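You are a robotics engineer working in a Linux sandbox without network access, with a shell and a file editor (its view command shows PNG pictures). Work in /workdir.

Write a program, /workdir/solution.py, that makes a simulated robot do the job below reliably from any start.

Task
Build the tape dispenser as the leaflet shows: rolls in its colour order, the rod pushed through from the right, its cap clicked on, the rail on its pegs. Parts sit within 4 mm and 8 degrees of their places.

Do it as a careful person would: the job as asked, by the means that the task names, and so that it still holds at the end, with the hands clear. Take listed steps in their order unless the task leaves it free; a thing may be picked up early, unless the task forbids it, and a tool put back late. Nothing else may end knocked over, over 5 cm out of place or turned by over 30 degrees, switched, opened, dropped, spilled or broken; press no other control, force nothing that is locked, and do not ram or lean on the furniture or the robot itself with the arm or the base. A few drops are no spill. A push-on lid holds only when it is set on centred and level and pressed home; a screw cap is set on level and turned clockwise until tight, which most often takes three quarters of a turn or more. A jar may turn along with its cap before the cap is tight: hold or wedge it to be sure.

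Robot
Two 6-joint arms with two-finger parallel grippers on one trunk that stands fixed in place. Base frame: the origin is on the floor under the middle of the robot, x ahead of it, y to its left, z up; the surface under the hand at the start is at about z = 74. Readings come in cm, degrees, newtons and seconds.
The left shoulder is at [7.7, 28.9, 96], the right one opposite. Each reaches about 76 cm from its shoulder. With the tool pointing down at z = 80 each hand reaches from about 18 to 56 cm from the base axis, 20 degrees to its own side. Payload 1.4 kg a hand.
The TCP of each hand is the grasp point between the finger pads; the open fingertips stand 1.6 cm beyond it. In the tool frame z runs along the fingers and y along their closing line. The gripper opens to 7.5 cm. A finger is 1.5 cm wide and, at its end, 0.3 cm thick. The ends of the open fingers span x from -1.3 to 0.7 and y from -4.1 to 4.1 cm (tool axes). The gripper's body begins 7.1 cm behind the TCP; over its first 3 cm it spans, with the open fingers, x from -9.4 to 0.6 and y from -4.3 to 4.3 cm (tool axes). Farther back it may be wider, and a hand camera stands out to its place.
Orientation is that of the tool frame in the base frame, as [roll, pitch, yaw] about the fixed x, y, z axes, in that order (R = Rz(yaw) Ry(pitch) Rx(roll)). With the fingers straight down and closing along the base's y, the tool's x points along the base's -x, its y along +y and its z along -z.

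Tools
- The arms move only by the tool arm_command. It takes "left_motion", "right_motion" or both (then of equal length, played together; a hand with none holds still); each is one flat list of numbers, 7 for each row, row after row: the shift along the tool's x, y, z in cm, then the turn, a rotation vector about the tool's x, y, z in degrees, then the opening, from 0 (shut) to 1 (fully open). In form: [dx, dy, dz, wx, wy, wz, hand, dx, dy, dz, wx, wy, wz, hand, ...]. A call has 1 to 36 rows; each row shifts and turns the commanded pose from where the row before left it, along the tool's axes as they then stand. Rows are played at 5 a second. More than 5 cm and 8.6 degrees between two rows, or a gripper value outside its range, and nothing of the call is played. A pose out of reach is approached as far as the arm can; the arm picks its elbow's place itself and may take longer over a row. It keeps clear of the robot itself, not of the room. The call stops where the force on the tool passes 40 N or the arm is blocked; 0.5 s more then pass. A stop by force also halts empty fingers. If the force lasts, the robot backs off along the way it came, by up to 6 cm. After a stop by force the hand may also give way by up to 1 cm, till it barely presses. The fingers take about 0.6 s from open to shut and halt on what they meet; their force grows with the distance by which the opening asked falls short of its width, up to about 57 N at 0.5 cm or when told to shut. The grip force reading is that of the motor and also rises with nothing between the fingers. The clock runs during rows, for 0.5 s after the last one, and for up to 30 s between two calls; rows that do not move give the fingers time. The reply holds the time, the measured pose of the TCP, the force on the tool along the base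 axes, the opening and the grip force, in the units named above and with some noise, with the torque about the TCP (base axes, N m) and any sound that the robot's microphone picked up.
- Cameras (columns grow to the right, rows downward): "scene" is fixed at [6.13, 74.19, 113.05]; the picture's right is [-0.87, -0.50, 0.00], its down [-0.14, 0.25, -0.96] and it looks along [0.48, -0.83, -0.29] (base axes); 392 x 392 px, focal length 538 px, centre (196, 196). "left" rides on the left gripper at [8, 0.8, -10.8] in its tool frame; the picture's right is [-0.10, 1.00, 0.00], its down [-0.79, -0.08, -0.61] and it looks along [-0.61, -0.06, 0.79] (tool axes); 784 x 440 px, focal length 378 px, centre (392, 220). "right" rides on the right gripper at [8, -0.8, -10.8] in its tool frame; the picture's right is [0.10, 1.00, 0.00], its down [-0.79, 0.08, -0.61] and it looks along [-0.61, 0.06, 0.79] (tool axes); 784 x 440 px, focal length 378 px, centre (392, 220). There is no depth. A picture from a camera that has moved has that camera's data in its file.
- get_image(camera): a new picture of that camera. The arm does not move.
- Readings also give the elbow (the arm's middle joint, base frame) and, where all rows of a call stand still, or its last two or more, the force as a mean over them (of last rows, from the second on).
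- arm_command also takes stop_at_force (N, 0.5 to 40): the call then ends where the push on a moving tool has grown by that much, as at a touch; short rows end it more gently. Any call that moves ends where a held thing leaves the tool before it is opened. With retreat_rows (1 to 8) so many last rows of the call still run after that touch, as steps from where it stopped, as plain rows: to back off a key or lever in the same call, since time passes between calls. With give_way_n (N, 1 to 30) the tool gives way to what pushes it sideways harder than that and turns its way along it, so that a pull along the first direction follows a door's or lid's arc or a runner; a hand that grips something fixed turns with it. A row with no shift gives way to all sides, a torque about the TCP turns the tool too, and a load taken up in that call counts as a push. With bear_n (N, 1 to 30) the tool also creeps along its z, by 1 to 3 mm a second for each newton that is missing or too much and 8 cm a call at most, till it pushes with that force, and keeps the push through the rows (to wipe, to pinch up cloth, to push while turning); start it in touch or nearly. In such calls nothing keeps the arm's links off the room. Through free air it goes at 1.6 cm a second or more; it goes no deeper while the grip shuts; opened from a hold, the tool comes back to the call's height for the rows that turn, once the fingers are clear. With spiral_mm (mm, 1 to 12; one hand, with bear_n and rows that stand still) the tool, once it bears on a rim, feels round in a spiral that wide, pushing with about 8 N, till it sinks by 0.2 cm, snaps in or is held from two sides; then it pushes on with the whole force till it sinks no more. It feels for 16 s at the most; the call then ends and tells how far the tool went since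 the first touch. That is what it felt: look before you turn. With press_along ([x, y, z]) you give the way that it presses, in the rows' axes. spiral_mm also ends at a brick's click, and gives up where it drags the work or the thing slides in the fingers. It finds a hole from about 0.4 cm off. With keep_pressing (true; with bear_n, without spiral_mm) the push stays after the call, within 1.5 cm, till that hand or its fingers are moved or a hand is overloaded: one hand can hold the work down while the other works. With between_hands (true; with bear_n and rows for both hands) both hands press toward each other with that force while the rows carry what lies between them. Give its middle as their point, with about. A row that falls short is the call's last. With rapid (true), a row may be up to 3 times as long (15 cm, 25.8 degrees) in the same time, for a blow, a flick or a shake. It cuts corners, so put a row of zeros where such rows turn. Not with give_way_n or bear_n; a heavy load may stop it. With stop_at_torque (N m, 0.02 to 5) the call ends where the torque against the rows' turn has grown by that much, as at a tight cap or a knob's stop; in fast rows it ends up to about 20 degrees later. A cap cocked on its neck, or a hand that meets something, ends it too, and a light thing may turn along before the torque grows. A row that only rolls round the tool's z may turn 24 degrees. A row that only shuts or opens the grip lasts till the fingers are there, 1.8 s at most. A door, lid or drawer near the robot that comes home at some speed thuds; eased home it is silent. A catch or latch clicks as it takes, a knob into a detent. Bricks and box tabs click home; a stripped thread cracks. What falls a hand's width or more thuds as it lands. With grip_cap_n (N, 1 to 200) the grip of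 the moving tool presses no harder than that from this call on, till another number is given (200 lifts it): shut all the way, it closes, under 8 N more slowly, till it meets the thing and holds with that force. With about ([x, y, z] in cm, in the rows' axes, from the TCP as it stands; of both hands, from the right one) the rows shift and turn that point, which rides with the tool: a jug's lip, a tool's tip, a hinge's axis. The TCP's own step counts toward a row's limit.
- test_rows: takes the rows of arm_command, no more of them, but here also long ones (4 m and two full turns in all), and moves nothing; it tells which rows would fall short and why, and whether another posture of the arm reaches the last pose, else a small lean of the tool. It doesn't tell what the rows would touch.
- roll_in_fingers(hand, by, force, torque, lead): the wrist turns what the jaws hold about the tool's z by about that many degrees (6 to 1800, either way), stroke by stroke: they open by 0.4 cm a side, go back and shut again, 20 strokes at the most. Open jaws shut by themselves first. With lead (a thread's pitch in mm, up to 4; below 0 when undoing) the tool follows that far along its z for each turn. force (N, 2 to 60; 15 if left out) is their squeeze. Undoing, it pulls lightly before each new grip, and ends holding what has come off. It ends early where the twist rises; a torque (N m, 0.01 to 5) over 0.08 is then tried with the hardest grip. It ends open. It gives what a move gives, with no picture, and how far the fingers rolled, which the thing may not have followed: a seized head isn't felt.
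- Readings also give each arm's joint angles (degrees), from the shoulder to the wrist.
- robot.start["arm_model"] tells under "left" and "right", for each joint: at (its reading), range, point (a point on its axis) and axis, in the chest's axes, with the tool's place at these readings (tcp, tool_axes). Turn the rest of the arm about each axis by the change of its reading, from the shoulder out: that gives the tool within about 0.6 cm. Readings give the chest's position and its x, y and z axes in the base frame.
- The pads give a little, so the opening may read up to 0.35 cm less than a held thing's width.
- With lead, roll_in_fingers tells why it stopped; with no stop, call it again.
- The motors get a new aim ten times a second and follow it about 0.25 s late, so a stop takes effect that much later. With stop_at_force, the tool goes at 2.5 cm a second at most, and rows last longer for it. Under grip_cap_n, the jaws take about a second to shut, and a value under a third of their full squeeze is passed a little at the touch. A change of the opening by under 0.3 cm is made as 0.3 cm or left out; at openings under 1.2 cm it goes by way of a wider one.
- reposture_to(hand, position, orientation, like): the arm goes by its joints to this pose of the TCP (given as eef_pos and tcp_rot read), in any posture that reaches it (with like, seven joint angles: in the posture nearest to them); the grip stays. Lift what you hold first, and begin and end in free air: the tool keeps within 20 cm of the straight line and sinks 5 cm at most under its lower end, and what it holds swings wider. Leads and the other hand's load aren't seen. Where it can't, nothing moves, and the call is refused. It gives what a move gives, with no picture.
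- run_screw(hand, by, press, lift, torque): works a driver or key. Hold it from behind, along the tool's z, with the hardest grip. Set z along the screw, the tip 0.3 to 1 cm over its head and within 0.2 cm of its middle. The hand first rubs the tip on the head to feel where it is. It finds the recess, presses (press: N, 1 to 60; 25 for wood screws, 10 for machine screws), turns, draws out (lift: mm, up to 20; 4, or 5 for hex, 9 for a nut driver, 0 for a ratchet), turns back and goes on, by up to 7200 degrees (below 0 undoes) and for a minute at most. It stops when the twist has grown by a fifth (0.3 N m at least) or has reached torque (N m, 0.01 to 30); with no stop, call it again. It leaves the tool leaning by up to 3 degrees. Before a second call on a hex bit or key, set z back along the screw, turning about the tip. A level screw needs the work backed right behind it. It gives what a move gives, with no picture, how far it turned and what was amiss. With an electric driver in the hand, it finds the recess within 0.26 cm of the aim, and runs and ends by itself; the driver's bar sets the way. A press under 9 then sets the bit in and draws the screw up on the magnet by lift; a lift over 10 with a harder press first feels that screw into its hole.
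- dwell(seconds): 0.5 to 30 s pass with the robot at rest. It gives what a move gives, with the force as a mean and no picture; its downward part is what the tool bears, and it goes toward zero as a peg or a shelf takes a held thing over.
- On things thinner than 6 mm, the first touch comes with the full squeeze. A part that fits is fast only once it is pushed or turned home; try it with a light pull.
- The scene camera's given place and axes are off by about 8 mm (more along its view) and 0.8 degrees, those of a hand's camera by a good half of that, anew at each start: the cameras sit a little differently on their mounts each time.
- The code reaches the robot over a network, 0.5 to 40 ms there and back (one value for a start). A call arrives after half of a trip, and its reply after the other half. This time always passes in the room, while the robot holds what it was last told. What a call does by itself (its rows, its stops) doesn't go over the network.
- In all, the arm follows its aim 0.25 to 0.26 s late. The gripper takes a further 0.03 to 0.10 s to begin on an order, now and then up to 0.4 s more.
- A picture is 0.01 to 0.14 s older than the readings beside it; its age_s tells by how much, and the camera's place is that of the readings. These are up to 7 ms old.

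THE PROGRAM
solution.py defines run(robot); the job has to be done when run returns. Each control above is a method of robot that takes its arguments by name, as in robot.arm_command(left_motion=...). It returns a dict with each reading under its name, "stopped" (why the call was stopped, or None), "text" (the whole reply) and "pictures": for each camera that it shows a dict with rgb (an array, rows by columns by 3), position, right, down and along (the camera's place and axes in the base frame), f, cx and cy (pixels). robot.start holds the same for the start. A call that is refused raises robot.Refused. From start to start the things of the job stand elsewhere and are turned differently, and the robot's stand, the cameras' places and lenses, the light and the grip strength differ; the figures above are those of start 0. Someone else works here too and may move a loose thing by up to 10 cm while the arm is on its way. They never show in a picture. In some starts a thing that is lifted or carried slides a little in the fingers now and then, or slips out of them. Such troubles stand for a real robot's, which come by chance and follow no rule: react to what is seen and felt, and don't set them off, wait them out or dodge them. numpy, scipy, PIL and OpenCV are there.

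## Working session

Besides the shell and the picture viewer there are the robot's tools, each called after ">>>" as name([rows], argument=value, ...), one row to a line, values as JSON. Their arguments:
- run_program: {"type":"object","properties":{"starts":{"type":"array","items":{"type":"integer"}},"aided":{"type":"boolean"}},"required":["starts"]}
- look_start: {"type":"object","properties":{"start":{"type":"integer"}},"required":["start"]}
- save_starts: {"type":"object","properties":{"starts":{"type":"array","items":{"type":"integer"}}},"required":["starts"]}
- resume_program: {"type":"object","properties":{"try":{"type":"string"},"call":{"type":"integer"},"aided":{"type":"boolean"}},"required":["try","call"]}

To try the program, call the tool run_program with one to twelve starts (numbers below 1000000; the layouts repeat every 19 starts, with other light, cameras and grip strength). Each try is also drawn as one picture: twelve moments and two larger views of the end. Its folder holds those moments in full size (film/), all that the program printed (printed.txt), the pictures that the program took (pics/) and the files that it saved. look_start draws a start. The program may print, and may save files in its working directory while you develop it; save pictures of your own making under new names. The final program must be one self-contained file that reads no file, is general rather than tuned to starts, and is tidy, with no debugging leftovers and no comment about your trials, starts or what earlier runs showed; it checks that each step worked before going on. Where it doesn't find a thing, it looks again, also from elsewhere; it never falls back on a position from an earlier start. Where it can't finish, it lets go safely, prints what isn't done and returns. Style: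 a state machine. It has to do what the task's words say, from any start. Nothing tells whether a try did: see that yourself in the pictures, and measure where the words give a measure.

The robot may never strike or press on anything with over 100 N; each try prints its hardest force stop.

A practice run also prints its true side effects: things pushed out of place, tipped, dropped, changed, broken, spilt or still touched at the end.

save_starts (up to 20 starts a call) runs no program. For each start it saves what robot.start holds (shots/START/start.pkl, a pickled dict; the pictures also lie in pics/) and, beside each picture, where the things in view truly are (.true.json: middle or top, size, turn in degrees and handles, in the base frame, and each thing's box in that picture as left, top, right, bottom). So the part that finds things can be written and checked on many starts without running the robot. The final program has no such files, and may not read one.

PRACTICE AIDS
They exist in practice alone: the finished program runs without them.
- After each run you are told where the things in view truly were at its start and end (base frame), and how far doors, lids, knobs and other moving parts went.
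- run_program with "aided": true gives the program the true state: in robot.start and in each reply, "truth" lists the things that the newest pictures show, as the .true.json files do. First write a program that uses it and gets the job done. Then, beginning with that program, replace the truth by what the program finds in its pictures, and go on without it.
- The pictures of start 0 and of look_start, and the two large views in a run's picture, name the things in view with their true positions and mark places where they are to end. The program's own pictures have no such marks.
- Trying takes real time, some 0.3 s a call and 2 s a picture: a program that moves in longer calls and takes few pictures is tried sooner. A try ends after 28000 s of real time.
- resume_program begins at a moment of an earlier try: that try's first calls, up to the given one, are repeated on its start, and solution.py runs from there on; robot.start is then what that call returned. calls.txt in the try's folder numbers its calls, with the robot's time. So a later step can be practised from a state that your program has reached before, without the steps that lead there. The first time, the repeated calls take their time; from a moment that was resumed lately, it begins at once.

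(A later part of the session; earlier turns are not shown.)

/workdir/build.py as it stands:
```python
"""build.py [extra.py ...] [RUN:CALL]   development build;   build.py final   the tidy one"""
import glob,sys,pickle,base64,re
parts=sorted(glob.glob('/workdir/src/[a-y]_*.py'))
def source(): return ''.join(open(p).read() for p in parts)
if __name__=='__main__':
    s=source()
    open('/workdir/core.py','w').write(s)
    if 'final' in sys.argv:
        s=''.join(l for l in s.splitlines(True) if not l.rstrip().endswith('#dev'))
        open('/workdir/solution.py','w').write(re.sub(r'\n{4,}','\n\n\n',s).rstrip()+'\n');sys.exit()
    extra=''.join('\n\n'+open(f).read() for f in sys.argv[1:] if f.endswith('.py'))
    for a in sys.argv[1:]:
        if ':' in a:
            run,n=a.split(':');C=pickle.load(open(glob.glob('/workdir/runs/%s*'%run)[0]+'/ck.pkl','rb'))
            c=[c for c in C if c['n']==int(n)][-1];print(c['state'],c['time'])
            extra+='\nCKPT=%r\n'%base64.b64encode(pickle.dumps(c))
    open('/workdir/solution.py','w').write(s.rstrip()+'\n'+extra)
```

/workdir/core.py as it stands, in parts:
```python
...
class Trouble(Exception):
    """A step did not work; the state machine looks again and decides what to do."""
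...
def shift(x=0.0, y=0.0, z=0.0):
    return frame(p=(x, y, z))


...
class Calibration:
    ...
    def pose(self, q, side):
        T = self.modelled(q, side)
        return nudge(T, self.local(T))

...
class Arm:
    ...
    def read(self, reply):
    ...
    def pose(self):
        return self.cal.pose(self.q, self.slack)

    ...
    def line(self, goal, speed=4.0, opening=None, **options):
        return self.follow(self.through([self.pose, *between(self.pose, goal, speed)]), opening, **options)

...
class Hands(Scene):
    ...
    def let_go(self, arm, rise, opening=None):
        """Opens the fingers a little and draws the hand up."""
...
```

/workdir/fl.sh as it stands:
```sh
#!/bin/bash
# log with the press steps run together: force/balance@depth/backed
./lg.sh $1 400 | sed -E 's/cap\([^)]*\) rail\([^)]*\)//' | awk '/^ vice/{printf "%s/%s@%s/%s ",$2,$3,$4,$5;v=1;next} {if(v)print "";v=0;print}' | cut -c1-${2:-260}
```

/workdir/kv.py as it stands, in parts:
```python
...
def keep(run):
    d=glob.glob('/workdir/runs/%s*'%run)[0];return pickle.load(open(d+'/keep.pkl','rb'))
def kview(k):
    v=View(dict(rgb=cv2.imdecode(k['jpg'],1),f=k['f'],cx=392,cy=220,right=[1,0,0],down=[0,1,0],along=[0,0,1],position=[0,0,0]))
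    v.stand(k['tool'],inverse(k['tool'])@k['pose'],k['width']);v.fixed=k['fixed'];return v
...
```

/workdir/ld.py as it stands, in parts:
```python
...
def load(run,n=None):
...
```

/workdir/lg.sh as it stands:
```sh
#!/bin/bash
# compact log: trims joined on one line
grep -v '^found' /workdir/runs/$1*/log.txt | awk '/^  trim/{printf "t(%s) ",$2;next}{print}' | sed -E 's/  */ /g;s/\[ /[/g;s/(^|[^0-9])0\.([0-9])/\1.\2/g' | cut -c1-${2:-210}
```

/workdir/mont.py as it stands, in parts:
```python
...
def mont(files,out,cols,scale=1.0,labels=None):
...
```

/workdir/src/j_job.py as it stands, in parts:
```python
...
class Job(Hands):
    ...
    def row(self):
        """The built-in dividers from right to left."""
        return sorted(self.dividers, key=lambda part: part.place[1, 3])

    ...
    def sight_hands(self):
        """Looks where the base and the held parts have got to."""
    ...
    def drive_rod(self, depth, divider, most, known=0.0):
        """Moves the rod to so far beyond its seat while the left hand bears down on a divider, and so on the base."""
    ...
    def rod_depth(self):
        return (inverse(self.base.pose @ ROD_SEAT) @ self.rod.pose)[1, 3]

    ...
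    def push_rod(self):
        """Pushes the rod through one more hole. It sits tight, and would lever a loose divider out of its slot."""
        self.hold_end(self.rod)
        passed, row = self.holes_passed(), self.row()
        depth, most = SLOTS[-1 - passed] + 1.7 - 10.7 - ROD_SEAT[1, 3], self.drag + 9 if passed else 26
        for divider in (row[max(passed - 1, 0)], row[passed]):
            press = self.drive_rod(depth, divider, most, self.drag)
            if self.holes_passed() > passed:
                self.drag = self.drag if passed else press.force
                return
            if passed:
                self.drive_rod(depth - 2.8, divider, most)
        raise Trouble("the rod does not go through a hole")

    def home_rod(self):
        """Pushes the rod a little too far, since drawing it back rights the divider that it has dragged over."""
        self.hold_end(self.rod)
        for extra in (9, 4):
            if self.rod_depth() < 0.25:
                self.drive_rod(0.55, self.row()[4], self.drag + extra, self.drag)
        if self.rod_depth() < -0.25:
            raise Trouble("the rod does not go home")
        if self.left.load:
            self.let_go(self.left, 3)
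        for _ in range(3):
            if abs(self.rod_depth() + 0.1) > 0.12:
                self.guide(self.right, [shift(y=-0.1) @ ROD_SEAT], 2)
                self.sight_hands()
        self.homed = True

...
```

```bash
cd /workdir && ./fl.sh 048 200 | grep -v '^look\|^at grasp\|^TRUE end\|^TRUE steady\|^[0-9.]*/[-0-9.]*@' | cut -c1-190
```

```text
== aim_rod call 274 t 538.10
hold [.12 -.01 -.14 -.46 -0. -.25] .90 316 [.02 .03 .02 .08 0. .08]
track [.01 -0. .12] .94 33 -1.4/.95 4.8/.78 5.1/.98 5.0/.59 5.2/.79 5.1/.98
poise [.11 -1.09 -.03 .01 -1.09 .26]
t(.70) look 2 right True [-.05 .01 -.02] 547.40
hold [-0. 0. -.01 .01 0. .11] .91 321 [.02 .03 .01 .08 0. .07]
track [-0. 0. .08] .94 35 -1.2/.95 5.2/.76 5.1/.99 5.0/.60 5.2/.78 5.1/.98
poise [-.04 -.33 -.01 -.05 -.33 .1 ]
TRUE poised [31.7, .5] -90.00 (-.0 -.2 .0/5) (-.0 -.3 .0/5) (-.0 -.3 .0/5) (-.0 -.3 .0/5) (-.1 -.3 .0/5) (-.2 .0 .0/1) rod(.1 -20.9 .0/90)  rolls -.3 -.3 -.3 -.3 .2
track [-.03 -.01 -.05] .85 20 -.9/1.00 5.0/.74 5.1/.97 5.0/.56 5.3/.73 5.1/.91
gripped .40 57.10 [.02 .03 -.12 .08 .04 .21]
pressed 7 steps 4.6 N short .12 False
track [.01 -.01 -.22] .94 86 .0/.00 4.7/.76 .1/.84 4.9/.66 -.3/.99 4.7/1.00
TRUE relaxed [31.7, .5] -90.00 (-.0 .1 .0/0) (-.0 .0 .0/0) (-.0 -.2 .0/5) (-.0 -.3 .0/5) (-.1 -.3 .0/5) (-.2 .0 .0/0) rod(.2 -18.6 -.1/90)  rolls .2 -.2 -.2 -.3 .2
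rod at [.07 -18.63 -.09 -.46 -.39 .38]
== push_rod call 305 t 564.80
pressed 12 steps 14.4 N short -.04 False
track [0. .02 .03] 1.00 72 .0/.00 4.6/.75 .1/.82 4.8/.68 .1/.96 4.6/1.00
TRUE relaxed [31.7, .5] -89.00 (-.0 .0 .0/0) (-.1 .0 .0/0) (-.0 -.2 .0/5) (.0 -.2 .0/5) (-.0 -.2 .0/5) (-.1 .0 .0/0) rod(-.1 -17.3 -.1/90)  rolls .2 -.2 -.2 -.2 .2
rod at [.01 -17.36 -.16 -.34 -.1 .03]
== push_rod call 327 t 583.60
pressed 10 steps 13.7 N short -.04 False
track [.01 .02 .04] .93 73 .0/.00 -5.7/.98 -9.3/.94 -4.9/.76 -.0/.93 -5.5/1.00
TRUE relaxed [31.7, .6] -89.00 (-.0 .0 .0/0) (.0 .5 .2/9) (-.0 .3 .0/5) (.0 .3 .0/5) (-.0 .2 .0/5) (-.1 .0 .0/2) rod(-.0 -14.0 .0/89)  rolls .1 .4 .3 .2 .1
rod at [-.01 -13.99 -.16 -.54 -.23 .18]
== push_rod call 347 t 599.80
track [-.02 -.01 -.01] 1.00 41 1.7/.70 -5.3/.85 -9.0/.96 -4.9/.81 -.1/.92 -4.9/.87
gripped .42 56.90 [.02 .14 -.06 .47 -.2 .05]
pressed 10 steps 14.8 N short -.09 False
track [.02 .17 .34] .97 90 -.6/1.00 -9.4/.98 .1/1.00 -5.4/.76 -.4/.78 -4.8/.98
TRUE relaxed [31.7, .8] -89.00 (-.0 .0 .0/0) (.0 .0 .0/0) (-.0 .5 .1/9) (.0 .3 .0/5) (-.0 .1 .0/5) (-.1 -.1 .0/0) rod(-.1 -10.5 .0/89)  rolls .1 .2 .4 .3 .1
rod at [-.01 -10.46 -.04 -.17 .05 -.66]
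== push_rod call 377 t 626.50
track [-.01 -.01 .07] 1.00 53 -.3/.90 -9.1/.80 .2/.91 -5.3/.70 -.1/.94 -4.7/.92
gripped .42 57.30 [-.07 .04 -.19 -.01 .38 -.34]
pressed 8 steps 12.5 N short -.34 False
track [.01 -.03 -.09] .97 118 -.4/.97 -.1/1.00 -4.6/.86 -4.8/.77 -9.3/.85 -4.9/.98
TRUE relaxed [31.7, .8] -89.00 (-.0 .5 .1/9) (-.1 .3 .0/4) (-.0 -.0 .0/0) (-.1 .3 .0/5) (-.0 .2 .0/5) (-.1 -.1 .0/0) rod(-.0 -6.7 .0/90)  rolls .4 .2 .2 .3 .1
rod at [-.01 -6.62 -.1 -.53 .25 -.02]
== push_rod call 405 t 650.70
track [-0. .02 .12] .93 67 -.2/.84 -.3/.96 -4.5/.91 -4.7/.95 -8.4/.79 -4.5/1.00
gripped .40 56.80 [.03 .08 -.05 -.17 -.01 .16]
pressed 10 steps 14.8 N short -.64 False
track [-0. .01 -.11] .85 147 -.4/.85 -4.1/.81 -5.4/.93 -.2/1.00 -10.3/.83 -4.7/1.00
TRUE relaxed [31.7, .8] -89.00 (-.0 .6 .2/10) (-.1 .3 .0/5) (-.0 .3 .0/4) (.0 -.0 .0/0) (-.0 .2 .0/4) (-.1 .0 .0/0) rod(.0 -2.9 .0/90)  rolls .5 .3 .2 .3 .2
rod at [.08 -2.89 .15 .11 -.16 .26]
== home_rod call 435 t 677.00
track [-0. .03 .18] 1.00 73 .1/.84 -3.8/.95 -5.1/.86 .1/.95 .2/.99 -4.3/1.00
gripped .40 57.50 [-.1 .01 0. -.06 .12 -.08]
STOP stopped in row 2 (left hand): the arm was blocked (arm near the other arm); the commanded pose is now the measured one time: 705.7
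left_eef_pos: [32.39, 6.02, 84.08]
left_tcp_rot: [-179.8, 9.5, -179.7]
left_wrist_force: [.1, .3, .1]
left_ft_torque: [.07, .03, -.02]
left_gripper_width: .4
left_grip_force: 57.6
l
pressed 15 steps .0 N short .58 False
track [-0. .04 -.14] .79 168 -2.8/.81 -.1/.98 -.1/.96 .3/.96 -1.9/.98 .1/.84
TRUE relaxed [31.7, .9] -89.00 (-.0 .2 .0/1) (-.1 .1 .0/0) (-.0 .1 .0/0) (.0 -.0 .0/0) (-.0 -.0 .0/0) (-.0 .1 .1/3) rod(-.0 -.0 -.1/89)  rolls .1 -.0 .1 .2 .0
rod at [-.03 .07 -.11 .47 .06 -.22]
STOP stopped in row 3 (left hand): the arm was blocked (arm near the other arm); the commanded pose is now the measured one time: 716.2
left_eef_pos: [32.44, 6.01, 84.1]
left_tcp_rot: [180.0, 9.6, -179.7]
left_wrist_force: [1.7, -.7, .3]
left_ft_torque: [.07, .08, .01]
left_gripper_width: .4
left_grip_force: 57.0
lef
pressed 7 steps .0 N short .42 False
track [-0. .01 0. ] .82 188 .7/.81 -1.1/.95 .1/.93 .2/.96 -.8/.99 .3/.82
TRUE relaxed [31.7, .9] -89.00 (-.0 .1 .0/0) (-.1 .1 .0/0) (-.0 .1 .0/1) (.0 -.0 .0/0) (-.0 -.0 .0/0) (-.2 -.1 .1/2) rod(-.0 .1 .0/89)  rolls .1 .2 .2 .2 .1
rod at [-.08 .12 -.29 -.55 -.91 .94]
guided [-.07 .13 -.06 .33 -.03 .11] None
track [-.01 -.01 .02] .81 189 .8/.79 -.1/.91 -3.1/.67 .9/.95 -.4/.99 .7/.80
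TRUE relaxed [31.7, .9] -89.00 (-.0 .1 .0/0) (-.1 .1 .0/0) (-.0 .1 .2/1) (.0 -.0 .2/2) (.1 -.1 .3/2) (.0 -.1 .4/1) rod(-.0 -.0 .2/88)  rolls .1 .2 .2 .2 .0
rod at [-.08 .06 -.06 .38 -.09 .22]
guided [-.04 .16 -.05 .38 -.09 .12] None
track [-0. -0. .01] .80 189 .9/.73 -.1/.97 .1/.94 1.0/.96 -.3/.99 .9/.76
TRUE relaxed [31.7, .9] -89.00 (-.0 .1 .0/0) (-.1 .1 .0/0) (-.0 .1 .2/1) (.0 -.0 .2/2) (.1 -.1 .3/2) (.0 -.1 .4/1) rod(-.0 -.0 .2/88)  rolls .1 .2 .2 .2 .0
rod at [-.06 .07 -.05 .38 -.03 .11]
guided [-.05 .16 -.05 .36 -.09 .14] None
track [0. .01 -.02] .84 183 1.0/.77 -.1/.92 .1/.95 1.1/.96 -.3/.99 1.1/.72
TRUE relaxed [31.7, .9] -89.00 (-.0 .1 .0/0) (-.1 .1 .0/0) (-.0 .1 .2/1) (.0 -.0 .2/2) (.1 -.1 .3/2) (.0 -.1 .4/1) rod(-.0 -.0 .2/88)  rolls .1 .2 .2 .2 .0
rod at [-.06 .06 -.04 .4 -.08 .16]
== set_cap call 501 t 724.60
chose cap left .00 .00
relocate cap [-0. .06 0. 0. 0. .79] .73 91
gripped 2.31 45.70 [.09 .08 -.01 .07 -.33 .32]
lifted 2.31 [.12 .05 .05 .01 -.45 .17] [-.4, 1.0, -2.6]
hold [.01 -0. .08 -.96 -.01 .18] .83 54 [.04 .14 .19 3.51 0. 1.29]
track [-.01 -.14 .12] 1.00 45 3.4/.17 1.2/.91 -2.2/.00 -2.1/.77 .6/.45 -.7/.91
poise [.19 2.54 .7 ]
t(1.78) t(.53) look 33 left True [-.06 -.09 -0. ] 745.30
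hold [0. -.02 -.01 .12 0. -0. ] .78 54 [.04 .15 .19 3.5 0. 1.3 ]
track [-.01 -.03 -.06] .98 57 6.3/.76 -1.5/.83 1.6/.67 -1.7/.74 .0/.00 -2.5/.00
poise [.09 -.07 -.16]
t(.84) look 34 left True [-.05 -.06 .01] 747.90
hold [-0. .01 0. 0. -0. .11] .77 53 [.04 .15 .19 3.49 0. 1.31]
track [-0. -.01 -.04] .98 60 2.9/.51 -1.1/.71 -1.4/.00 2.0/.50 .0/.00 -3.0/.00
poise [-.06 .03 -.04]
TRUE poised [31.7, .9] -89.00 (-.0 .1 .0/0) (.0 .1 .0/1) (.1 .1 .2/1) (.1 -.0 .2/4) (.2 -.1 .3/4) (.1 -.1 .4/2) rod(.1 -.0 .2/89)  rolls .0
pressed 3 steps .1 N short -.14 False
track [0. .07 .07] .90 170 1.5/.92 -10.8/.00 -.2/.55 -.9/.86 -5.3/.98 1.2/.67
TRUE relaxed [31.7, .9] -89.00 (-.0 .1 .0/0) (.0 .1 .0/0) (-.0 .1 .1/1) (.0 -.0 .0/0) (-.0 -.0 .0/1) (.0 -.1 .1/1) rod(-.0 -.0 .0/89)  rolls .0
rod at [.02 .16 0. .21 -.04 -.12]
== click_cap call 527 t 753.80
pressed 9 steps 11.8 N short 1.38 True
track [-0. .15 0. ] .87 189 3.7/.98 -7.3/1.00 1.2/.72 1.1/.95 -4.0/.89 1.2/.89
TRUE relaxed [31.7, .9] -89.00 (.1 .1 .0/0) (.0 .1 .0/0) (-.0 -.0 .0/0) (.0 -.0 .0/0) (-.0 .1 .0/0) (.0 -.1 .0/0) rod(.1 .1 -.1/90)  rolls .0
rod at [.12 .09 .01 -.07 .27 -.52]
== inspect call 546 t 769.00
track [.02 -.03 0. ] .95 76 1.3/.79 .1/.89 -.4/.85 .0/.93 -1.2/.83 .1/.97
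TRUE inspect [31.7, .9] -89.00 (.1 .1 .0/1) (.0 .1 .0/0) (-.0 -.0 .0/0) (.0 .1 .0/0) (-.0 .1 .0/0) (.0 -.1 .0/1) rod(.1 .1 -.2/90)  rolls .2 .2 .2 .2 .0
final pink roll [-.05 .2 .07 .45 0. .28] 1.00 21
final yellow roll [-.13 .19 .14 -.48 -0. -.04] 1.00 42
final green roll [-.05 .11 .07 -0. 0. -.07] 1.00 57
final blue roll [-.08 .18 .06 -.22 -0. -.07] .98 53
final purple roll [-.06 .22 .1 .34 0. .39] .98 49
final rod [.14 .1 .02 -.12 .27 -.42] .95 20
final cap [.11 .07 -.1 -.05 -0. .2 ] 1.00 52
final divider [.08 -.08 -.03 1.16 -.08 .2 ] .79 100
final divider [.03 .01 -.01 .13 -.11 -.07] .88 94
final divider [.08 .05 -.05 -.22 -.16 -.2 ] .84 100
final divider [.05 .04 .01 .44 .03 .47] .93 113
final divider [.06 .07 -.04 -1.07 -.08 -.2 ] .81 100
final divider [.04 -0. -.01 .14 -.04 .41] .97 101
== set_rail call 558 t 793.20
chose rail left .17 .17
relocate rail [0. -.01 0. 0. 0. .03] 1.00 103
gripped 1.32 38.50 [-0. .01 -.02 -.07 -.03 -.21]
lifted 1.32 [0. .04 .02 .04 -.16 -.02] [-.6, .7, -4.1]
hold [.05 .05 .13 .59 .52 .21] .96 165 [.02 .06 .03 .26 .41 .1 ]
track [-0. .07 -.21] .99 157 -.5/.60 1.5/.75 -.1/.93 .3/.79 -.9/.99 .4/.80
poise [-.96 -.33 1.38 -1.07 -.34 1.52]
t(2.96) t(1.71) t(1.36) t(2.14) look 43 left True [.07 .05 -.05] 823.20
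hold [-.02 -.05 -.02 -.25 -.26 -.27] .96 165 [.01 .05 .03 .28 .41 .1 ]
track [-.01 .03 .13] .85 146 .0/.00 2.0/.73 .2/.94 1.0/.80 -.4/.99 .7/.90
poise [-.05 -.03 .15 .11 -.03 -0. ]
t(1.62) t(.62) look 45 left True [-.05 -.02 -.07] 828.20
hold [.01 .02 -0. .15 .13 .1 ] .97 166 [.01 .05 .03 .29 .4 .1 ]
track [-0. -.02 -.01] .90 147 .0/.00 1.8/.76 .0/.97 .6/.91 -.7/.98 .5/.92
poise [-.15 -.04 .11 -.09 -.04 .14]
t(.80) look 47 left True [-.06 -.01 -.08] 831.00
hold [-.01 -.03 -.01 -.24 -.18 -.13] .99 165 [.01 .05 .03 .28 .4 .1 ]
track [.01 -0. -0. ] .88 145 .0/.00 1.7/.77 -.1/.96 .6/.85 -.7/.98 .4/.93
poise [-.1 -.06 .01 -.06 -.06 .03]
TRUE poised [31.7, .9] -89.00 (.1 .1 .0/1) (.0 .1 .0/0) (-.0 -.0 .0/0) (.0 .1 .0/0) (-.0 .1 .0/0) (.0 -.1 .0/1) rod(.1 .1 -.2/90)  rolls .2 .2 .2 .2 .0
guided [-.05 -.06 .07 -.05 -.12 -.01] None
TRUE down [31.7, .9] -89.00 (.1 .1 .0/1) (.0 .1 .0/0) (-.0 -.0 .0/0) (.0 .1 .0/0) (-.0 .1 .0/0) (.0 -.1 .0/1) rod(.1 .1 -.2/90)  rolls .2 .2 .2 .2 .0
pressed 3 steps 5.4 N short .69 False
track [-.01 .01 .07] .68 189 .0/.00 .3/.74 .1/.97 .8/.96 .3/.98 .4/.75
seated rail [.03 -0. .04 -.12 .22 -.09] .86 136
== inspect call 599 t 843.80
track [.03 -.07 -.08] .51 71 1.0/.81 .4/.87 .0/.83 1.1/.99 .2/.84 .6/.95
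TRUE inspect [31.7, .9] -89.00 (.1 .1 .0/0) (.0 .1 .0/0) (.1 -.0 .0/0) (.0 .1 .0/0) (.1 .0 .0/0) (.0 -.1 .0/0) rod(.2 .1 -.2/90)  rolls .2 .2 .2 .2 .0
final pink roll [-.03 .2 .06 .45 0. .29] 1.00 21
final yellow roll [-.11 .14 .15 -.5 -0. -.11] 1.00 39
final green roll [-.03 .04 .08 .06 0. -.07] .98 89
final blue roll [-.05 .1 .07 -.16 -0. -.06] .94 53
final purple roll [-.04 .15 .11 .37 0. .42] .94 49
final rod [.15 .04 .03 -.27 .27 -.38] .95 20
final cap [.16 -.02 -.1 -.08 -0. .22] 1.00 50
final divider [.15 -.09 -.07 .77 -.3 .13] .81 100
final divider [.03 -.05 .04 .28 .15 -.04] .87 84
final divider [.06 -0. -.01 .05 .13 -.23] .83 100
final divider [.07 .02 .01 1.48 .13 .62] .98 113
final divider [.08 -.01 -.02 .2 .11 -.21] .85 100
final divider [.1 -.06 -.02 .38 -.16 .38] .97 101
final rail [-0. -.03 .03 -.07 -.12 .03] 1.00 74
== end call 605 t 858.40
```

```bash
cd /workdir && awk '/== home_rod/,/== set_cap/' runs/048_start0/log.txt | grep 'vice\|pressed\|TRUE' | cut -c1-200 | head -36; python3 - <<'E'
import pickle,re
T=pickle.load(open('/workdir/runs/048_start0/trace.pkl','rb'))
for t in T:
    m=re.findall(r'.*(?:sound|hear|snap|click|thud).*',t['text'])
    if m and t['hand']=='right': print(t['time'],m)
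E
```

```text
TRUE steady [31.7, 0.8] -89.00 (-0.0 0.1 0.0/0) (0.0 0.4 0.0/5) (-0.0 0.3 0.0/4) (0.0 -0.0 0.0/0) (-0.0 0.1 0.0/0) (-0.1 0.0 0.0/0) rod(0.0 -2.9 0.0/90) cap(3.4 6.9 -3.8/89) rail(1.9 25.1 -2.5/0) roll
  vice 0.0 4.0  -2.76 0.00 [-0.03  0.17 -0.2  -0.66] [-0.03 -0.04 -0.1  -0.03] [3.1, -4.4, 2.1] 
  vice 5.4 4.0  -2.69 0.00 [-0.06  0.2  -0.02 -0.59] [-0.07 -0.08 -0.19 -0.03] [1.5, -10.8, 0.7] 
  vice 8.4 4.0  -2.58 0.00 [-0.09  0.22  0.19 -0.42] [-0.08 -0.11 -0.2  -0.1 ] [5.6, -13.6, 0.8] 
  vice 10.5 4.0  -2.32 0.00 [-0.07  0.21  0.3   0.1 ] [-0.09 -0.13 -0.2  -0.11] [-0.2, -14.0, 2.5] 
  vice 11.5 4.0  -1.86 0.00 [-0.05  0.21  0.3   0.19] [-0.08 -0.11 -0.2  -0.11] [-1.8, -11.0, 4.1] 
  vice 11.8 4.0  -1.11 0.00 [0.   0.21 0.56 0.36] [-0.09 -0.12 -0.29 -0.14] [-2.1, -13.6, 3.1] 
  vice 11.4 4.0  -0.27 0.00 [0.03 0.23 0.55 0.44] [-0.09 -0.12 -0.29 -0.13] [-3.0, -13.3, 2.2] 
  vice 10.8 4.0  0.30 0.00 [-0.12  0.25  0.35 -0.43] [-0.08 -0.12 -0.29 -0.14] [-3.0, -15.0, 4.0] 
  vice 10.9 4.0  0.37 0.00 [-0.16  0.32 -0.01 -0.42] [-0.09 -0.11 -0.29 -0.15] [-2.1, -15.9, 4.6] 
  vice 12.5 4.0  0.38 0.00 [-0.16  0.33  0.08 -0.33] [-0.09 -0.13 -0.29 -0.14] [-2.2, -16.3, 3.1] 
  vice 13.8 4.0  0.43 0.00 [-0.13  0.32  0.07 -0.15] [-0.08 -0.15 -0.19 -0.12] [-4.2, -18.3, 4.6] 
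  vice 15.1 4.0  0.45 0.00 [-0.13  0.33  0.17 -0.17] [-0.09 -0.16 -0.2  -0.13] [-1.3, -19.1, 4.8] 
  vice 16.5 4.0  0.47 0.00 [-0.14  0.34  0.18 -0.15] [-0.1  -0.19 -0.2  -0.08] [0.3, -19.8, 5.4] 
  vice 17.9 4.0  0.48 0.00 [-0.14  0.35  0.25 -0.03] [-0.1  -0.2  -0.2  -0.08] [-1.2, -21.4, 5.1] 
  vice 19.3 4.0  0.50 0.00 [-0.12  0.35  0.34 -0.02] [-0.1  -0.22 -0.2  -0.07] [0.1, -23.7, 5.6] 
  vice 20.7 4.0  -0.48 0.00 [-0.29  0.03 -2.71 -0.46] [-0.08 -0.    0.2  -0.14] [1.4, -1.4, 0.3] 
pressed 15 steps 0.0 N short 0.58 False
TRUE end [31.7, 0.9] -89.00 (-0.2 -0.1 0.0/2) (-0.1 0.0 0.0/0) (-0.0 -0.1 0.0/2) (0.0 -0.0 0.0/0) (-0.0 0.1 0.0/0) (0.0 -0.1 0.0/0) rod(-0.0 -0.2 -0.1/89) cap(3.4 6.9 -3.8/89) rail(1.9 25.1 -2.5/0) ro
  vice 0.0 0.0  0.16 0.00 [-0.07 -0.07  0.92 -0.17] [ 0.02 -0.05  0.18 -0.04] [0.5, -0.6, 4.4] 
TRUE relaxed [31.7, 0.9] -89.00 (-0.0 0.2 0.0/1) (-0.1 0.1 0.0/0) (-0.0 0.1 0.0/0) (0.0 -0.0 0.0/0) (-0.0 -0.0 0.0/0) (-0.0 0.1 0.1/3) rod(-0.0 -0.0 -0.1/89) cap(3.4 6.9 -3.8/89) rail(1.9 25.1 -2.5/0)
  vice 0.0 4.0  0.35 0.00 [-0.12 -0.06  0.2  -0.38] [-0.04 -0.01 -0.17  0.01] [-2.4, -6.7, 1.1] 
  vice 3.8 4.0  0.42 0.00 [-0.14  0.02  0.16 -0.32] [-0.04 -0.05 -0.18  0.04] [-3.8, -9.0, -0.4] 
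  vice 7.8 4.0  0.44 0.00 [-0.14  0.07  0.38 -0.49] [-0.07 -0.06 -0.18  0.04] [2.0, -13.2, 1.8] 
  vice 10.5 4.0  0.45 0.00 [-0.17  0.08  0.4  -0.53] [-0.08 -0.07 -0.18  0.04] [1.4, -15.1, 0.9] 
  vice 12.2 4.0  0.48 0.00 [-0.18  0.12  0.3  -0.5 ] [-0.09 -0.09 -0.18  0.04] [-0.4, -18.0, 2.5] 
  vice 13.5 4.0  0.49 0.00 [-0.18  0.15  0.38 -0.46] [-0.08 -0.1  -0.19  0.03] [5.3, -18.5, 1.8] 
  vice 15.0 4.0  0.49 0.00 [-0.2   0.19  0.35 -0.39] [-0.09 -0.14 -0.19  0.04] [2.7, -20.3, 2.6] 
  vice 16.4 4.0  -0.23 0.00 [-0.31 -0.12 -1.88 -0.71] [-0.04  0.08  0.2  -0.04] [1.4, -1.3, -0.2] 
pressed 7 steps 0.0 N short 0.42 False
TRUE end [31.7, 0.9] -89.00 (-0.0 0.1 0.0/1) (-0.1 0.0 0.0/0) (-0.1 0.1 0.0/0) (-0.0 0.1 0.0/0) (0.0 -0.0 0.0/0) (-0.0 0.1 0.0/0) (0.1 -0.1 0.1/2) rod(-0.0 -0.0 0.0/89) cap(3.4 6.9 -3.8/89) rail(1.9 2
  vice 0.0 0.0  0.02 0.00 [ 0.14 -0.14 -0.54  0.79] [-0.    0.01  0.1   0.02] [0.1, -0.1, 0.7] 
TRUE relaxed [31.7, 0.9] -89.00 (-0.0 0.1 0.0/0) (-0.1 0.1 0.0/0) (-0.0 0.1 0.0/1) (0.0 -0.0 0.0/0) (-0.0 -0.0 0.0/0) (-0.2 -0.1 0.1/2) rod(-0.0 0.1 0.0/89) cap(3.4 6.9 -3.8/89) rail(1.9 25.1 -2.5/0) 
TRUE relaxed [31.7, 0.9] -89.00 (-0.0 0.1 0.0/0) (-0.1 0.1 0.0/0) (-0.0 0.1 0.2/1) (0.0 -0.0 0.2/2) (0.1 -0.1 0.3/2) (0.0 -0.1 0.4/1) rod(-0.0 -0.0 0.2/88) cap(3.4 6.9 -3.8/89) rail(1.9 25.1 -2.5/0) r
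TRUE relaxed [31.7, 0.9] -89.00 (-0.0 0.1 0.0/0) (-0.1 0.1 0.0/0) (-0.0 0.1 0.2/1) (0.0 -0.0 0.2/2) (0.1 -0.1 0.3/2) (0.0 -0.1 0.4/1) rod(-0.0 -0.0 0.2/88) cap(3.4 6.9 -3.8/89) rail(1.9 25.1 -2.5/0) r
TRUE relaxed [31.7, 0.9] -89.00 (-0.0 0.1 0.0/0) (-0.1 0.1 0.0/0) (-0.0 0.1 0.2/1) (0.0 -0.0 0.2/2) (0.1 -0.1 0.3/2) (0.0 -0.1 0.4/1) rod(-0.0 -0.0 0.2/88) cap(3.4 6.9 -3.8/89) rail(1.9 25.1 -2.5/0) r
765.6 ['heard: snap']
```

```bash
cd /workdir && python3 - <<'E'
p='src/j_job.py';s=open(p).read()
a=s.index('        for extra in (9, 4):');b=s.index('        self.homed = True')
s=s[:a]+'''        for extra in (2, 5):
            self.drive_rod(0.55, self.row()[4], self.drag + extra, self.drag)
            if self.rod_depth() > -0.15:
                break
        else:
            raise Trouble("the rod does not go home")
        for _ in range(2):
            if self.rod_depth() > 0.12:
                self.right.line(shift(*-(0.1 + self.rod_depth()) * self.base.pose[:3, 1]) @ self.right.pose, free=False)
                self.sight_hands()
        self.let_go(self.right, 3)
        self.let_go(self.left, 3)
'''+s[b:]
s=s.replace("self.drag + 9 if passed else 26","self.drag + 6 if passed else 26")
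open(p,'w').write(s)
E
python3 build.py xdev.py; ls runs/048_start0 runs/048_start0/film | head -30
```

```text
runs/048_start0:
calls.txt
ck.pkl
film
film.png
keep.pkl
log.txt
pics
printed.txt
solution.py
trace.pkl

runs/048_start0/film:
00_489s.png
01_517s.png
02_545s.png
03_574s.png
04_606s.png
05_638s.png
06_672s.png
07_708s.png
08_748s.png
09_788s.png
10_831s.png
11_858s.png
```

>>> run_program(starts=[21,33,36,24])

```text
start 21: the program ran to its end; ended at 1251 s after 696 calls; force stops 0; side effects: none; picture: runs/049_start21/film.png
truly, at the start (base frame, cm): dispenser base middle [42.4, 16.4, 76.8], turned -110.0 degrees; divider middle [40.0, 52.1, 78.5], turned -90.0 degrees; divider middle [40.0, 48.1, 78.5], turned -90.0 degrees; divider middle [40.0, 44.1, 78.5], turned -90.0 degrees; divider middle [40.0, 40.1, 78.5], turned -90.0 degrees; divider middle [40.0, 36.1, 78.5], turned -90.0 degrees; divider middle [40.0, 32.1, 78.5], turned -90.0 degrees; washi tape middle [26.4, -13.6, 77.2], turned -180.0 degrees; washi tape middle [26.4, -24.8, 77.2], turned -180.0 degrees; washi tape middle [26.4, -2.4, 77.2], turned -180.0 degrees; washi tape middle [26.4, -19.2, 77.2], turned -180.0 degrees; washi tape middle [26.4, -8.0, 77.2], turned -180.0 degrees; dispenser rod middle [44.4, -13.1, 76.2], turned -98.0 degrees; front rail middle [26.1, 11.8, 76.3], turned 60.0 degrees; end cap middle [27.0, 36.1, 76.2], turned -90.0 degrees; blue project board middle [32.0, 13.6, 75.1], turned -90.0 degrees
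truly, at the end (base frame, cm): dispenser base middle [37.1, 2.8, 76.8], turned -94.0 degrees; divider middle [38.9, 11.2, 80.0], turned 86.0 degrees; divider middle [38.7, 7.8, 80.0], turned 86.0 degrees; divider middle [38.4, 4.4, 80.0], turned 86.0 degrees; divider middle [38.1, 1.0, 80.0], turned 86.0 degrees; divider middle [37.9, -2.2, 80.0], turned 86.0 degrees; divider middle [37.7, -5.5, 80.0], turned 86.0 degrees; dispenser rod middle [38.3, 2.6, 79.8], turned 2.0 degrees; front rail middle [26.1, 12.0, 76.3], turned 60.0 degrees; end cap middle [39.5, 14.3, 75.9], turned 78.0 degrees; blue project board middle [32.0, 13.7, 75.1], turned -90.0 degrees; tape dispenser leaflet middle [63.7, 9.4, 87.3], turned -91.0 degrees; folded teal t-shirt middle [49.6, -48.2, 77.1], turned -89.0 degrees; folded teal t-shirt middle [49.9, -47.8, 75.0], turned -91.0 degrees
take_rod: the right arm has no clear way
click_cap: the cap is not where it was
click_cap: the cap is not where it was
click_cap: the cap is not where it was
click_cap: the cap is not where it was
click_cap: the cap is not where it was
Not done: the rail is not built in; the cap is not clicked on.

start 33: the program ran to its end; ended at 387 s after 182 calls; force stops 0; side effects: none; picture: runs/049_start33/film.png
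truly, at the start (base frame, cm): dispenser base middle [43.4, -3.4, 76.8], turned 103.0 degrees; divider middle [40.6, 30.1, 78.5], turned -90.0 degrees; divider middle [40.6, 26.1, 78.5], turned -90.0 degrees; divider middle [40.6, 22.1, 78.5], turned -90.0 degrees; divider middle [40.6, 18.1, 78.5], turned -90.0 degrees; divider middle [40.6, 14.1, 78.5], turned -90.0 degrees; divider middle [40.6, 10.1, 78.5], turned -90.0 degrees; washi tape middle [27.1, -35.6, 77.2], turned -178.0 degrees; washi tape middle [27.1, -46.8, 77.2], turned -178.0 degrees; washi tape middle [27.1, -24.4, 77.2], turned -178.0 degrees; washi tape middle [27.1, -41.2, 77.2], turned -178.0 degrees; washi tape middle [27.1, -30.0, 77.2], turned -178.0 degrees; dispenser rod middle [45.1, -35.1, 76.2], turned -98.0 degrees; front rail middle [24.5, -2.9, 76.3], turned 66.0 degrees; end cap middle [27.6, 14.1, 76.2], turned -90.0 degrees; blue project board middle [32.6, -8.4, 75.1], turned -90.0 degrees
truly, at the end (base frame, cm): dispenser base middle [43.4, -3.4, 76.8], turned 103.0 degrees; divider middle [40.6, 30.1, 78.5], turned -90.0 degrees; divider middle [40.6, 26.1, 78.5], turned -90.0 degrees; divider middle [40.6, 22.1, 78.5], turned -90.0 degrees; divider middle [40.6, 18.1, 78.5], turned -90.0 degrees; divider middle [40.6, 14.1, 78.5], turned -90.0 degrees; divider middle [40.6, 10.1, 78.5], turned -90.0 degrees; washi tape middle [27.1, -35.6, 77.2], turned -178.0 degrees; washi tape middle [27.1, -46.8, 77.2], turned -178.0 degrees; washi tape middle [27.1, -24.4, 77.2], turned -178.0 degrees; washi tape middle [27.1, -41.2, 77.2], turned -178.0 degrees; washi tape middle [27.1, -30.0, 77.2], turned -178.0 degrees; dispenser rod middle [45.1, -35.1, 76.2], turned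 -98.0 degrees; front rail middle [24.5, -2.9, 76.3], turned 66.0 degrees; end cap middle [27.6, 14.1, 76.2], turned -90.0 degrees; blue project board middle [32.6, -8.4, 75.1], turned -90.0 degrees
survey: the leaflet is not to be seen
survey: the leaflet is not to be seen
survey: the leaflet is not to be seen
survey: the leaflet is not to be seen
survey: the leaflet is not to be seen
Not done: the pink roll is not built in; the yellow roll is not built in; the green roll is not built in; the blue roll is not built in; the purple roll is not built in; the rod is not built in; the cap is not built in; the divider is not built in; the rail is not built in; the rod is not home; the cap is not clicked on.

start 36: the program ran to its end; ended at 982 s after 611 calls; force stops 0; side effects: none; picture: runs/049_start36/film.png
truly, at the start (base frame, cm): dispenser base middle [43.2, -5.8, 76.8], turned 71.0 degrees; divider middle [45.6, 29.0, 78.5], turned -89.0 degrees; divider middle [45.7, 25.0, 78.5], turned -89.0 degrees; divider middle [45.7, 21.0, 78.5], turned -89.0 degrees; divider middle [45.8, 17.0, 78.5], turned -89.0 degrees; divider middle [45.8, 13.0, 78.5], turned -89.0 degrees; divider middle [45.9, 9.0, 78.5], turned -89.0 degrees; washi tape middle [32.9, -36.8, 77.2], turned -179.0 degrees; washi tape middle [33.0, -48.0, 77.2], turned -179.0 degrees; washi tape middle [32.8, -25.6, 77.2], turned -179.0 degrees; washi tape middle [33.0, -42.4, 77.2], turned -179.0 degrees; washi tape middle [32.8, -31.2, 77.2], turned -179.0 degrees; dispenser rod middle [50.9, -36.1, 76.2], turned -93.0 degrees; front rail middle [31.7, -11.7, 76.3], turned -93.0 degrees; end cap middle [32.8, 12.9, 76.2], turned -89.0 degrees; blue project board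 middle [38.1, -9.6, 75.1], turned -89.0 degrees
truly, at the end (base frame, cm): dispenser base middle [32.5, 0.1, 76.8], turned -95.0 degrees; divider middle [34.4, 8.3, 80.0], turned -95.0 degrees; divider middle [34.1, 5.1, 80.0], turned -95.0 degrees; divider middle [33.8, 1.8, 80.0], turned -95.0 degrees; divider middle [33.6, -1.7, 80.0], turned -95.0 degrees; divider middle [33.3, -5.1, 80.0], turned -95.0 degrees; divider middle [33.0, -8.5, 80.0], turned -95.0 degrees; washi tape middle [34.2, 6.7, 79.8], turned -5.0 degrees; washi tape middle [33.9, 3.4, 79.8], turned 175.0 degrees; washi tape middle [33.7, 0.2, 79.8], turned 175.0 degrees; washi tape middle [33.4, -3.2, 79.8], turned 175.0 degrees; washi tape middle [33.1, -6.8, 79.8], turned -5.0 degrees; dispenser rod middle [33.8, -0.5, 79.8], turned -5.0 degrees; front rail middle [28.9, 0.3, 79.0], turned -95.0 degrees; end cap middle [34.6, 9.7, 79.8], turned -5.0 degrees; blue project board middle [38.1, -9.4, 75.1], turned -89.0 degrees
The dispenser is built.

start 24: the program ran to its end; ended at 383 s after 182 calls; force stops 0; side effects: none; picture: runs/049_start24/film.png
truly, at the start (base frame, cm): dispenser base middle [49.4, 2.8, 76.8], turned -178.0 degrees; divider middle [49.0, 33.1, 78.5], turned -89.0 degrees; divider middle [49.1, 29.1, 78.5], turned -89.0 degrees; divider middle [49.2, 25.1, 78.5], turned -89.0 degrees; divider middle [49.2, 21.1, 78.5], turned -89.0 degrees; divider middle [49.3, 17.1, 78.5], turned -89.0 degrees; divider middle [49.4, 13.1, 78.5], turned -89.0 degrees; washi tape middle [36.8, -32.9, 77.2], turned -175.0 degrees; washi tape middle [37.0, -44.0, 77.2], turned -175.0 degrees; washi tape middle [36.6, -21.7, 77.2], turned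 -175.0 degrees; washi tape middle [36.9, -38.4, 77.2], turned -175.0 degrees; washi tape middle [36.7, -27.3, 77.2], turned -175.0 degrees; dispenser rod middle [54.8, -32.0, 76.2], turned -94.0 degrees; front rail middle [32.9, -9.7, 76.3], turned -89.0 degrees; end cap middle [36.3, 16.8, 76.2], turned -89.0 degrees; blue project board middle [41.7, -5.5, 75.1], turned -89.0 degrees
truly, at the end (base frame, cm): dispenser base middle [49.4, 2.8, 76.8], turned -178.0 degrees; divider middle [49.0, 33.1, 78.5], turned -89.0 degrees; divider middle [49.1, 29.1, 78.5], turned -89.0 degrees; divider middle [49.2, 25.1, 78.5], turned -89.0 degrees; divider middle [49.2, 21.1, 78.5], turned -89.0 degrees; divider middle [49.3, 17.1, 78.5], turned -89.0 degrees; divider middle [49.4, 13.1, 78.5], turned -89.0 degrees; washi tape middle [36.8, -32.9, 77.2], turned -175.0 degrees; washi tape middle [37.0, -44.0, 77.2], turned -175.0 degrees; washi tape middle [36.6, -21.7, 77.2], turned -175.0 degrees; washi tape middle [36.9, -38.4, 77.2], turned -175.0 degrees; washi tape middle [36.7, -27.3, 77.2], turned -175.0 degrees; dispenser rod middle [54.8, -32.0, 76.2], turned -94.0 degrees; front rail middle [32.9, -9.7, 76.3], turned -89.0 degrees; end cap middle [36.3, 16.8, 76.2], turned -89.0 degrees; blue project board middle [41.7, -5.5, 75.1], turned -89.0 degrees
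survey: the leaflet is not to be seen
survey: the leaflet is not to be seen
survey: the leaflet is not to be seen
survey: the leaflet is not to be seen
survey: the leaflet is not to be seen
Not done: the pink roll is not built in; the yellow roll is not built in; the green roll is not built in; the blue roll is not built in; the purple roll is not built in; the rod is not built in; the cap is not built in; the divider is not built in; the rail is not built in; the rod is not home; the cap is not clicked on.
```

```bash
cd /workdir && cat src/g_find.py; ./lg.sh 049_start33 | head -24; python3 - <<'E'
from kv import *
ims=[]
for r in('049_start33','049_start24'):
    K=keep(r);print([(i,k['hand']) for i,k in enumerate(K[:16])])
    ims+=[Image.fromarray(kview(K[i]).raw.astype(np.uint8)) for i in (0,1,4)]
mont(ims,'/workdir/v/a.png',3,0.6,list(range(6)))
E
```

```text
# ---------------------------------------------------------------- finding things

CELL = 0.5


def occupancy(views, points, colour):
    """For each point: it has that colour in the pictures that see it, and none shows the mat behind it."""
    total, count, empty = np.zeros((3, len(points)), np.float32)
    for view in views:
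        uv = view.project(points)
        seen = sample(view.clear(), uv) * ((points - view.pose[:3, 3]) @ view.pose[:3, 2] > 3)
        total += seen * sample(view.map(colour), uv)
        empty = np.maximum(empty, seen * sample(view.map("mat"), uv))
        count += seen
    return total / np.maximum(count, 1) * (1 - empty)


def template(shape, rest):
    """Weighted probes (point, colour, weight) inside and round a shape that lies in a resting pose."""
    probes = []
    for solid, colour in zip(shape.solids, shape.colours):
        points = apply(rest, solid.points)
        low, high = points.min(0), points.max(0)
        xs, ys, zs = (np.linspace(a, b, 2 * int(np.clip((b - a) / 0.7, 1, max(2, min((b - a) / 1.5, 7)))) + 1)[1::2] for a, b in zip(low, high))
        inside = box(xs, ys, zs)
        inside[:, :2] += (inside[:, :2] - (low + high)[:2] / 2) * 0.1
        zs = zs[len(zs) // 2:]
        around = np.vstack([box((low[0] - 1, high[0] + 1), ys, zs), box(xs, (low[1] - 1, high[1] + 1), zs)])
        probes += [(p, colour, 1 / len(inside)) for p in inside] + [(p, colour, -0.8 / len(around)) for p in around]
    return probes


def candidates(views, shape, rest, yaws, count, taken):
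    """The likeliest poses of a shape that rests somewhere on the board, best first."""
    xs, ys = (np.arange(-half + CELL, half, CELL) for half in BOARD)
    plane, layers, pad = box(xs, ys, (0,)), {}, 30
    probes = template(shape, rest)
    for point, colour, _ in probes:
        key = colour, round(point[2] / CELL)
        if key not in layers:
            layers[key] = np.pad(occupancy(views, plane + key[1] * CELL * Z, colour).reshape(len(xs), len(ys)), pad)
    scores = np.zeros((len(yaws), len(xs), len(ys)), np.float32)
    for score, yaw in zip(scores, yaws):
        cells = np.rint(apply(spin(Z, yaw), [p for p, _, _ in probes]) / CELL).astype(int)
        for (i, j, k), (_, colour, weight) in zip(cells + [pad, pad, 0], probes):
            score += weight / len(shape.colours) * layers[colour, k][i:i + len(xs), j:j + len(ys)]
    best, found = scores.max(0), []
    for solid, pose in taken:
        corners = (apply(pose, solid.points)[:, 1::-1] - (ys[0], xs[0])) / CELL
        cv2.fillConvexPoly(best, cv2.convexHull(np.rint(corners).astype(np.int32)), 0)
    while len(found) < count and best.max() > 0.15:
        i, j = np.unravel_index(best.argmax(), best.shape)
        found.append(flat(xs[i], ys[j], yaws[scores[:, i, j].argmax()]) @ rest)
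        best[max(i - 3, 0):i + 4, max(j - 3, 0):j + 4] = 0
    return found


def leaflet_orders(view):
    """The colour orders, left to right, of the rows of five rolls that the leaflet shows in a picture."""
    u, v = np.meshgrid(np.arange(view.size[0]), np.arange(view.size[1]))
    ground = view.onto(np.c_[u.ravel(), v.ravel()], 0).reshape(*u.shape, 3)
    paper = cv2.blur(view.map("white"), (61, 61)) > 0.25
    region = (ground[..., 0] > BOARD[0] + 3) & paper & (view.clear() > 0)
    patches = []
    for colour in ROLL_COLOURS:
        mask = cv2.morphologyEx(((view.map(colour) > 0.5) & region).astype(np.uint8), cv2.MORPH_CLOSE, square(3))
        _, _, stats, centres = cv2.connectedComponentsWithStats(cv2.morphologyEx(mask, cv2.MORPH_OPEN, square(3)))
        patches.append([centres[i + 1] for i in np.argsort(-stats[1:, 4])[:5] if stats[i + 1, 4] > 25])
    orders = []
    for row in map(np.array, itertools.product(*patches)):
        if np.ptp(row, axis=0).max() < 160:
            rays = view.rays(row) @ view.pose[:3, :3].T
            order = np.argsort(-np.arctan2(rays[:, 1], rays[:, 0]))
            steps = np.diff(row[order], axis=0)
            if np.linalg.norm(steps - steps.mean(0), axis=1).max() < 0.4 * np.linalg.norm(steps.mean(0)):
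                orders.append(tuple(ROLL_COLOURS[i] for i in order))
    return orders


== get_bearings call 0 t .00
look 0 left True [.01 .05 -0. ] 3.10
look 1 right True [.02 .05 .01] 5.40
== survey call 4 t 5.40
look 2 left True [-.03 .04 .02] 14.50
look 3 left True [-0. .02 .01] 18.40
look 4 left True [.02 .03 -.04] 22.90
look 5 right True [-.06 .09 .03] 32.30
look 6 right True [0. -.06 .05] 35.40
look 7 right True [.04 -.02 -.02] 40.00
Counter()
look 8 left True [-.04 -.01 -.02] 56.70
look 9 left True [.02 -.03 .02] 59.90
look 10 left True [.05 -.01 0. ] 62.40
look 11 left True [.01 -.03 0. ] 65.90
look 12 right True [.04 0. -.07] 72.60
look 13 right True [.02 -.03 .02] 75.80
look 14 right True [.03 .02 .01] 78.70
look 15 right True [.05 .01 -.02] 82.30
relocate base [-.01 -0. 0. 0. 0. -0. ] .97 2420
relocate pink roll [-.01 .02 .02 0. 0. -.68] .71 762
relocate yellow roll [0. -.01 0. 0. 0. .22] .78 393
relocate green roll [.01 -0. -0. 0. 0. -.33] .90 1066
relocate blue roll [-.01 .01 0. 0. 0. .07] .68 639
[(0, 'left'), (1, 'right'), (2, 'left'), (3, 'left'), (4, 'left'), (5, 'right'), (6, 'right'), (7, 'right'), (8, 'left'), (9, 'left'), (10, 'left'), (11, 'left'), (12, 'right'), (13, 'right'), (14, 'right'), (15, 'right')]
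[(0, 'left'), (1, 'right'), (2, 'left'), (3, 'left'), (4, 'left'), (5, 'right'), (6, 'right'), (7, 'right'), (8, 'left'), (9, 'left'), (10, 'left'), (11, 'left'), (12, 'right'), (13, 'right'), (14, 'right'), (15, 'right')]
```

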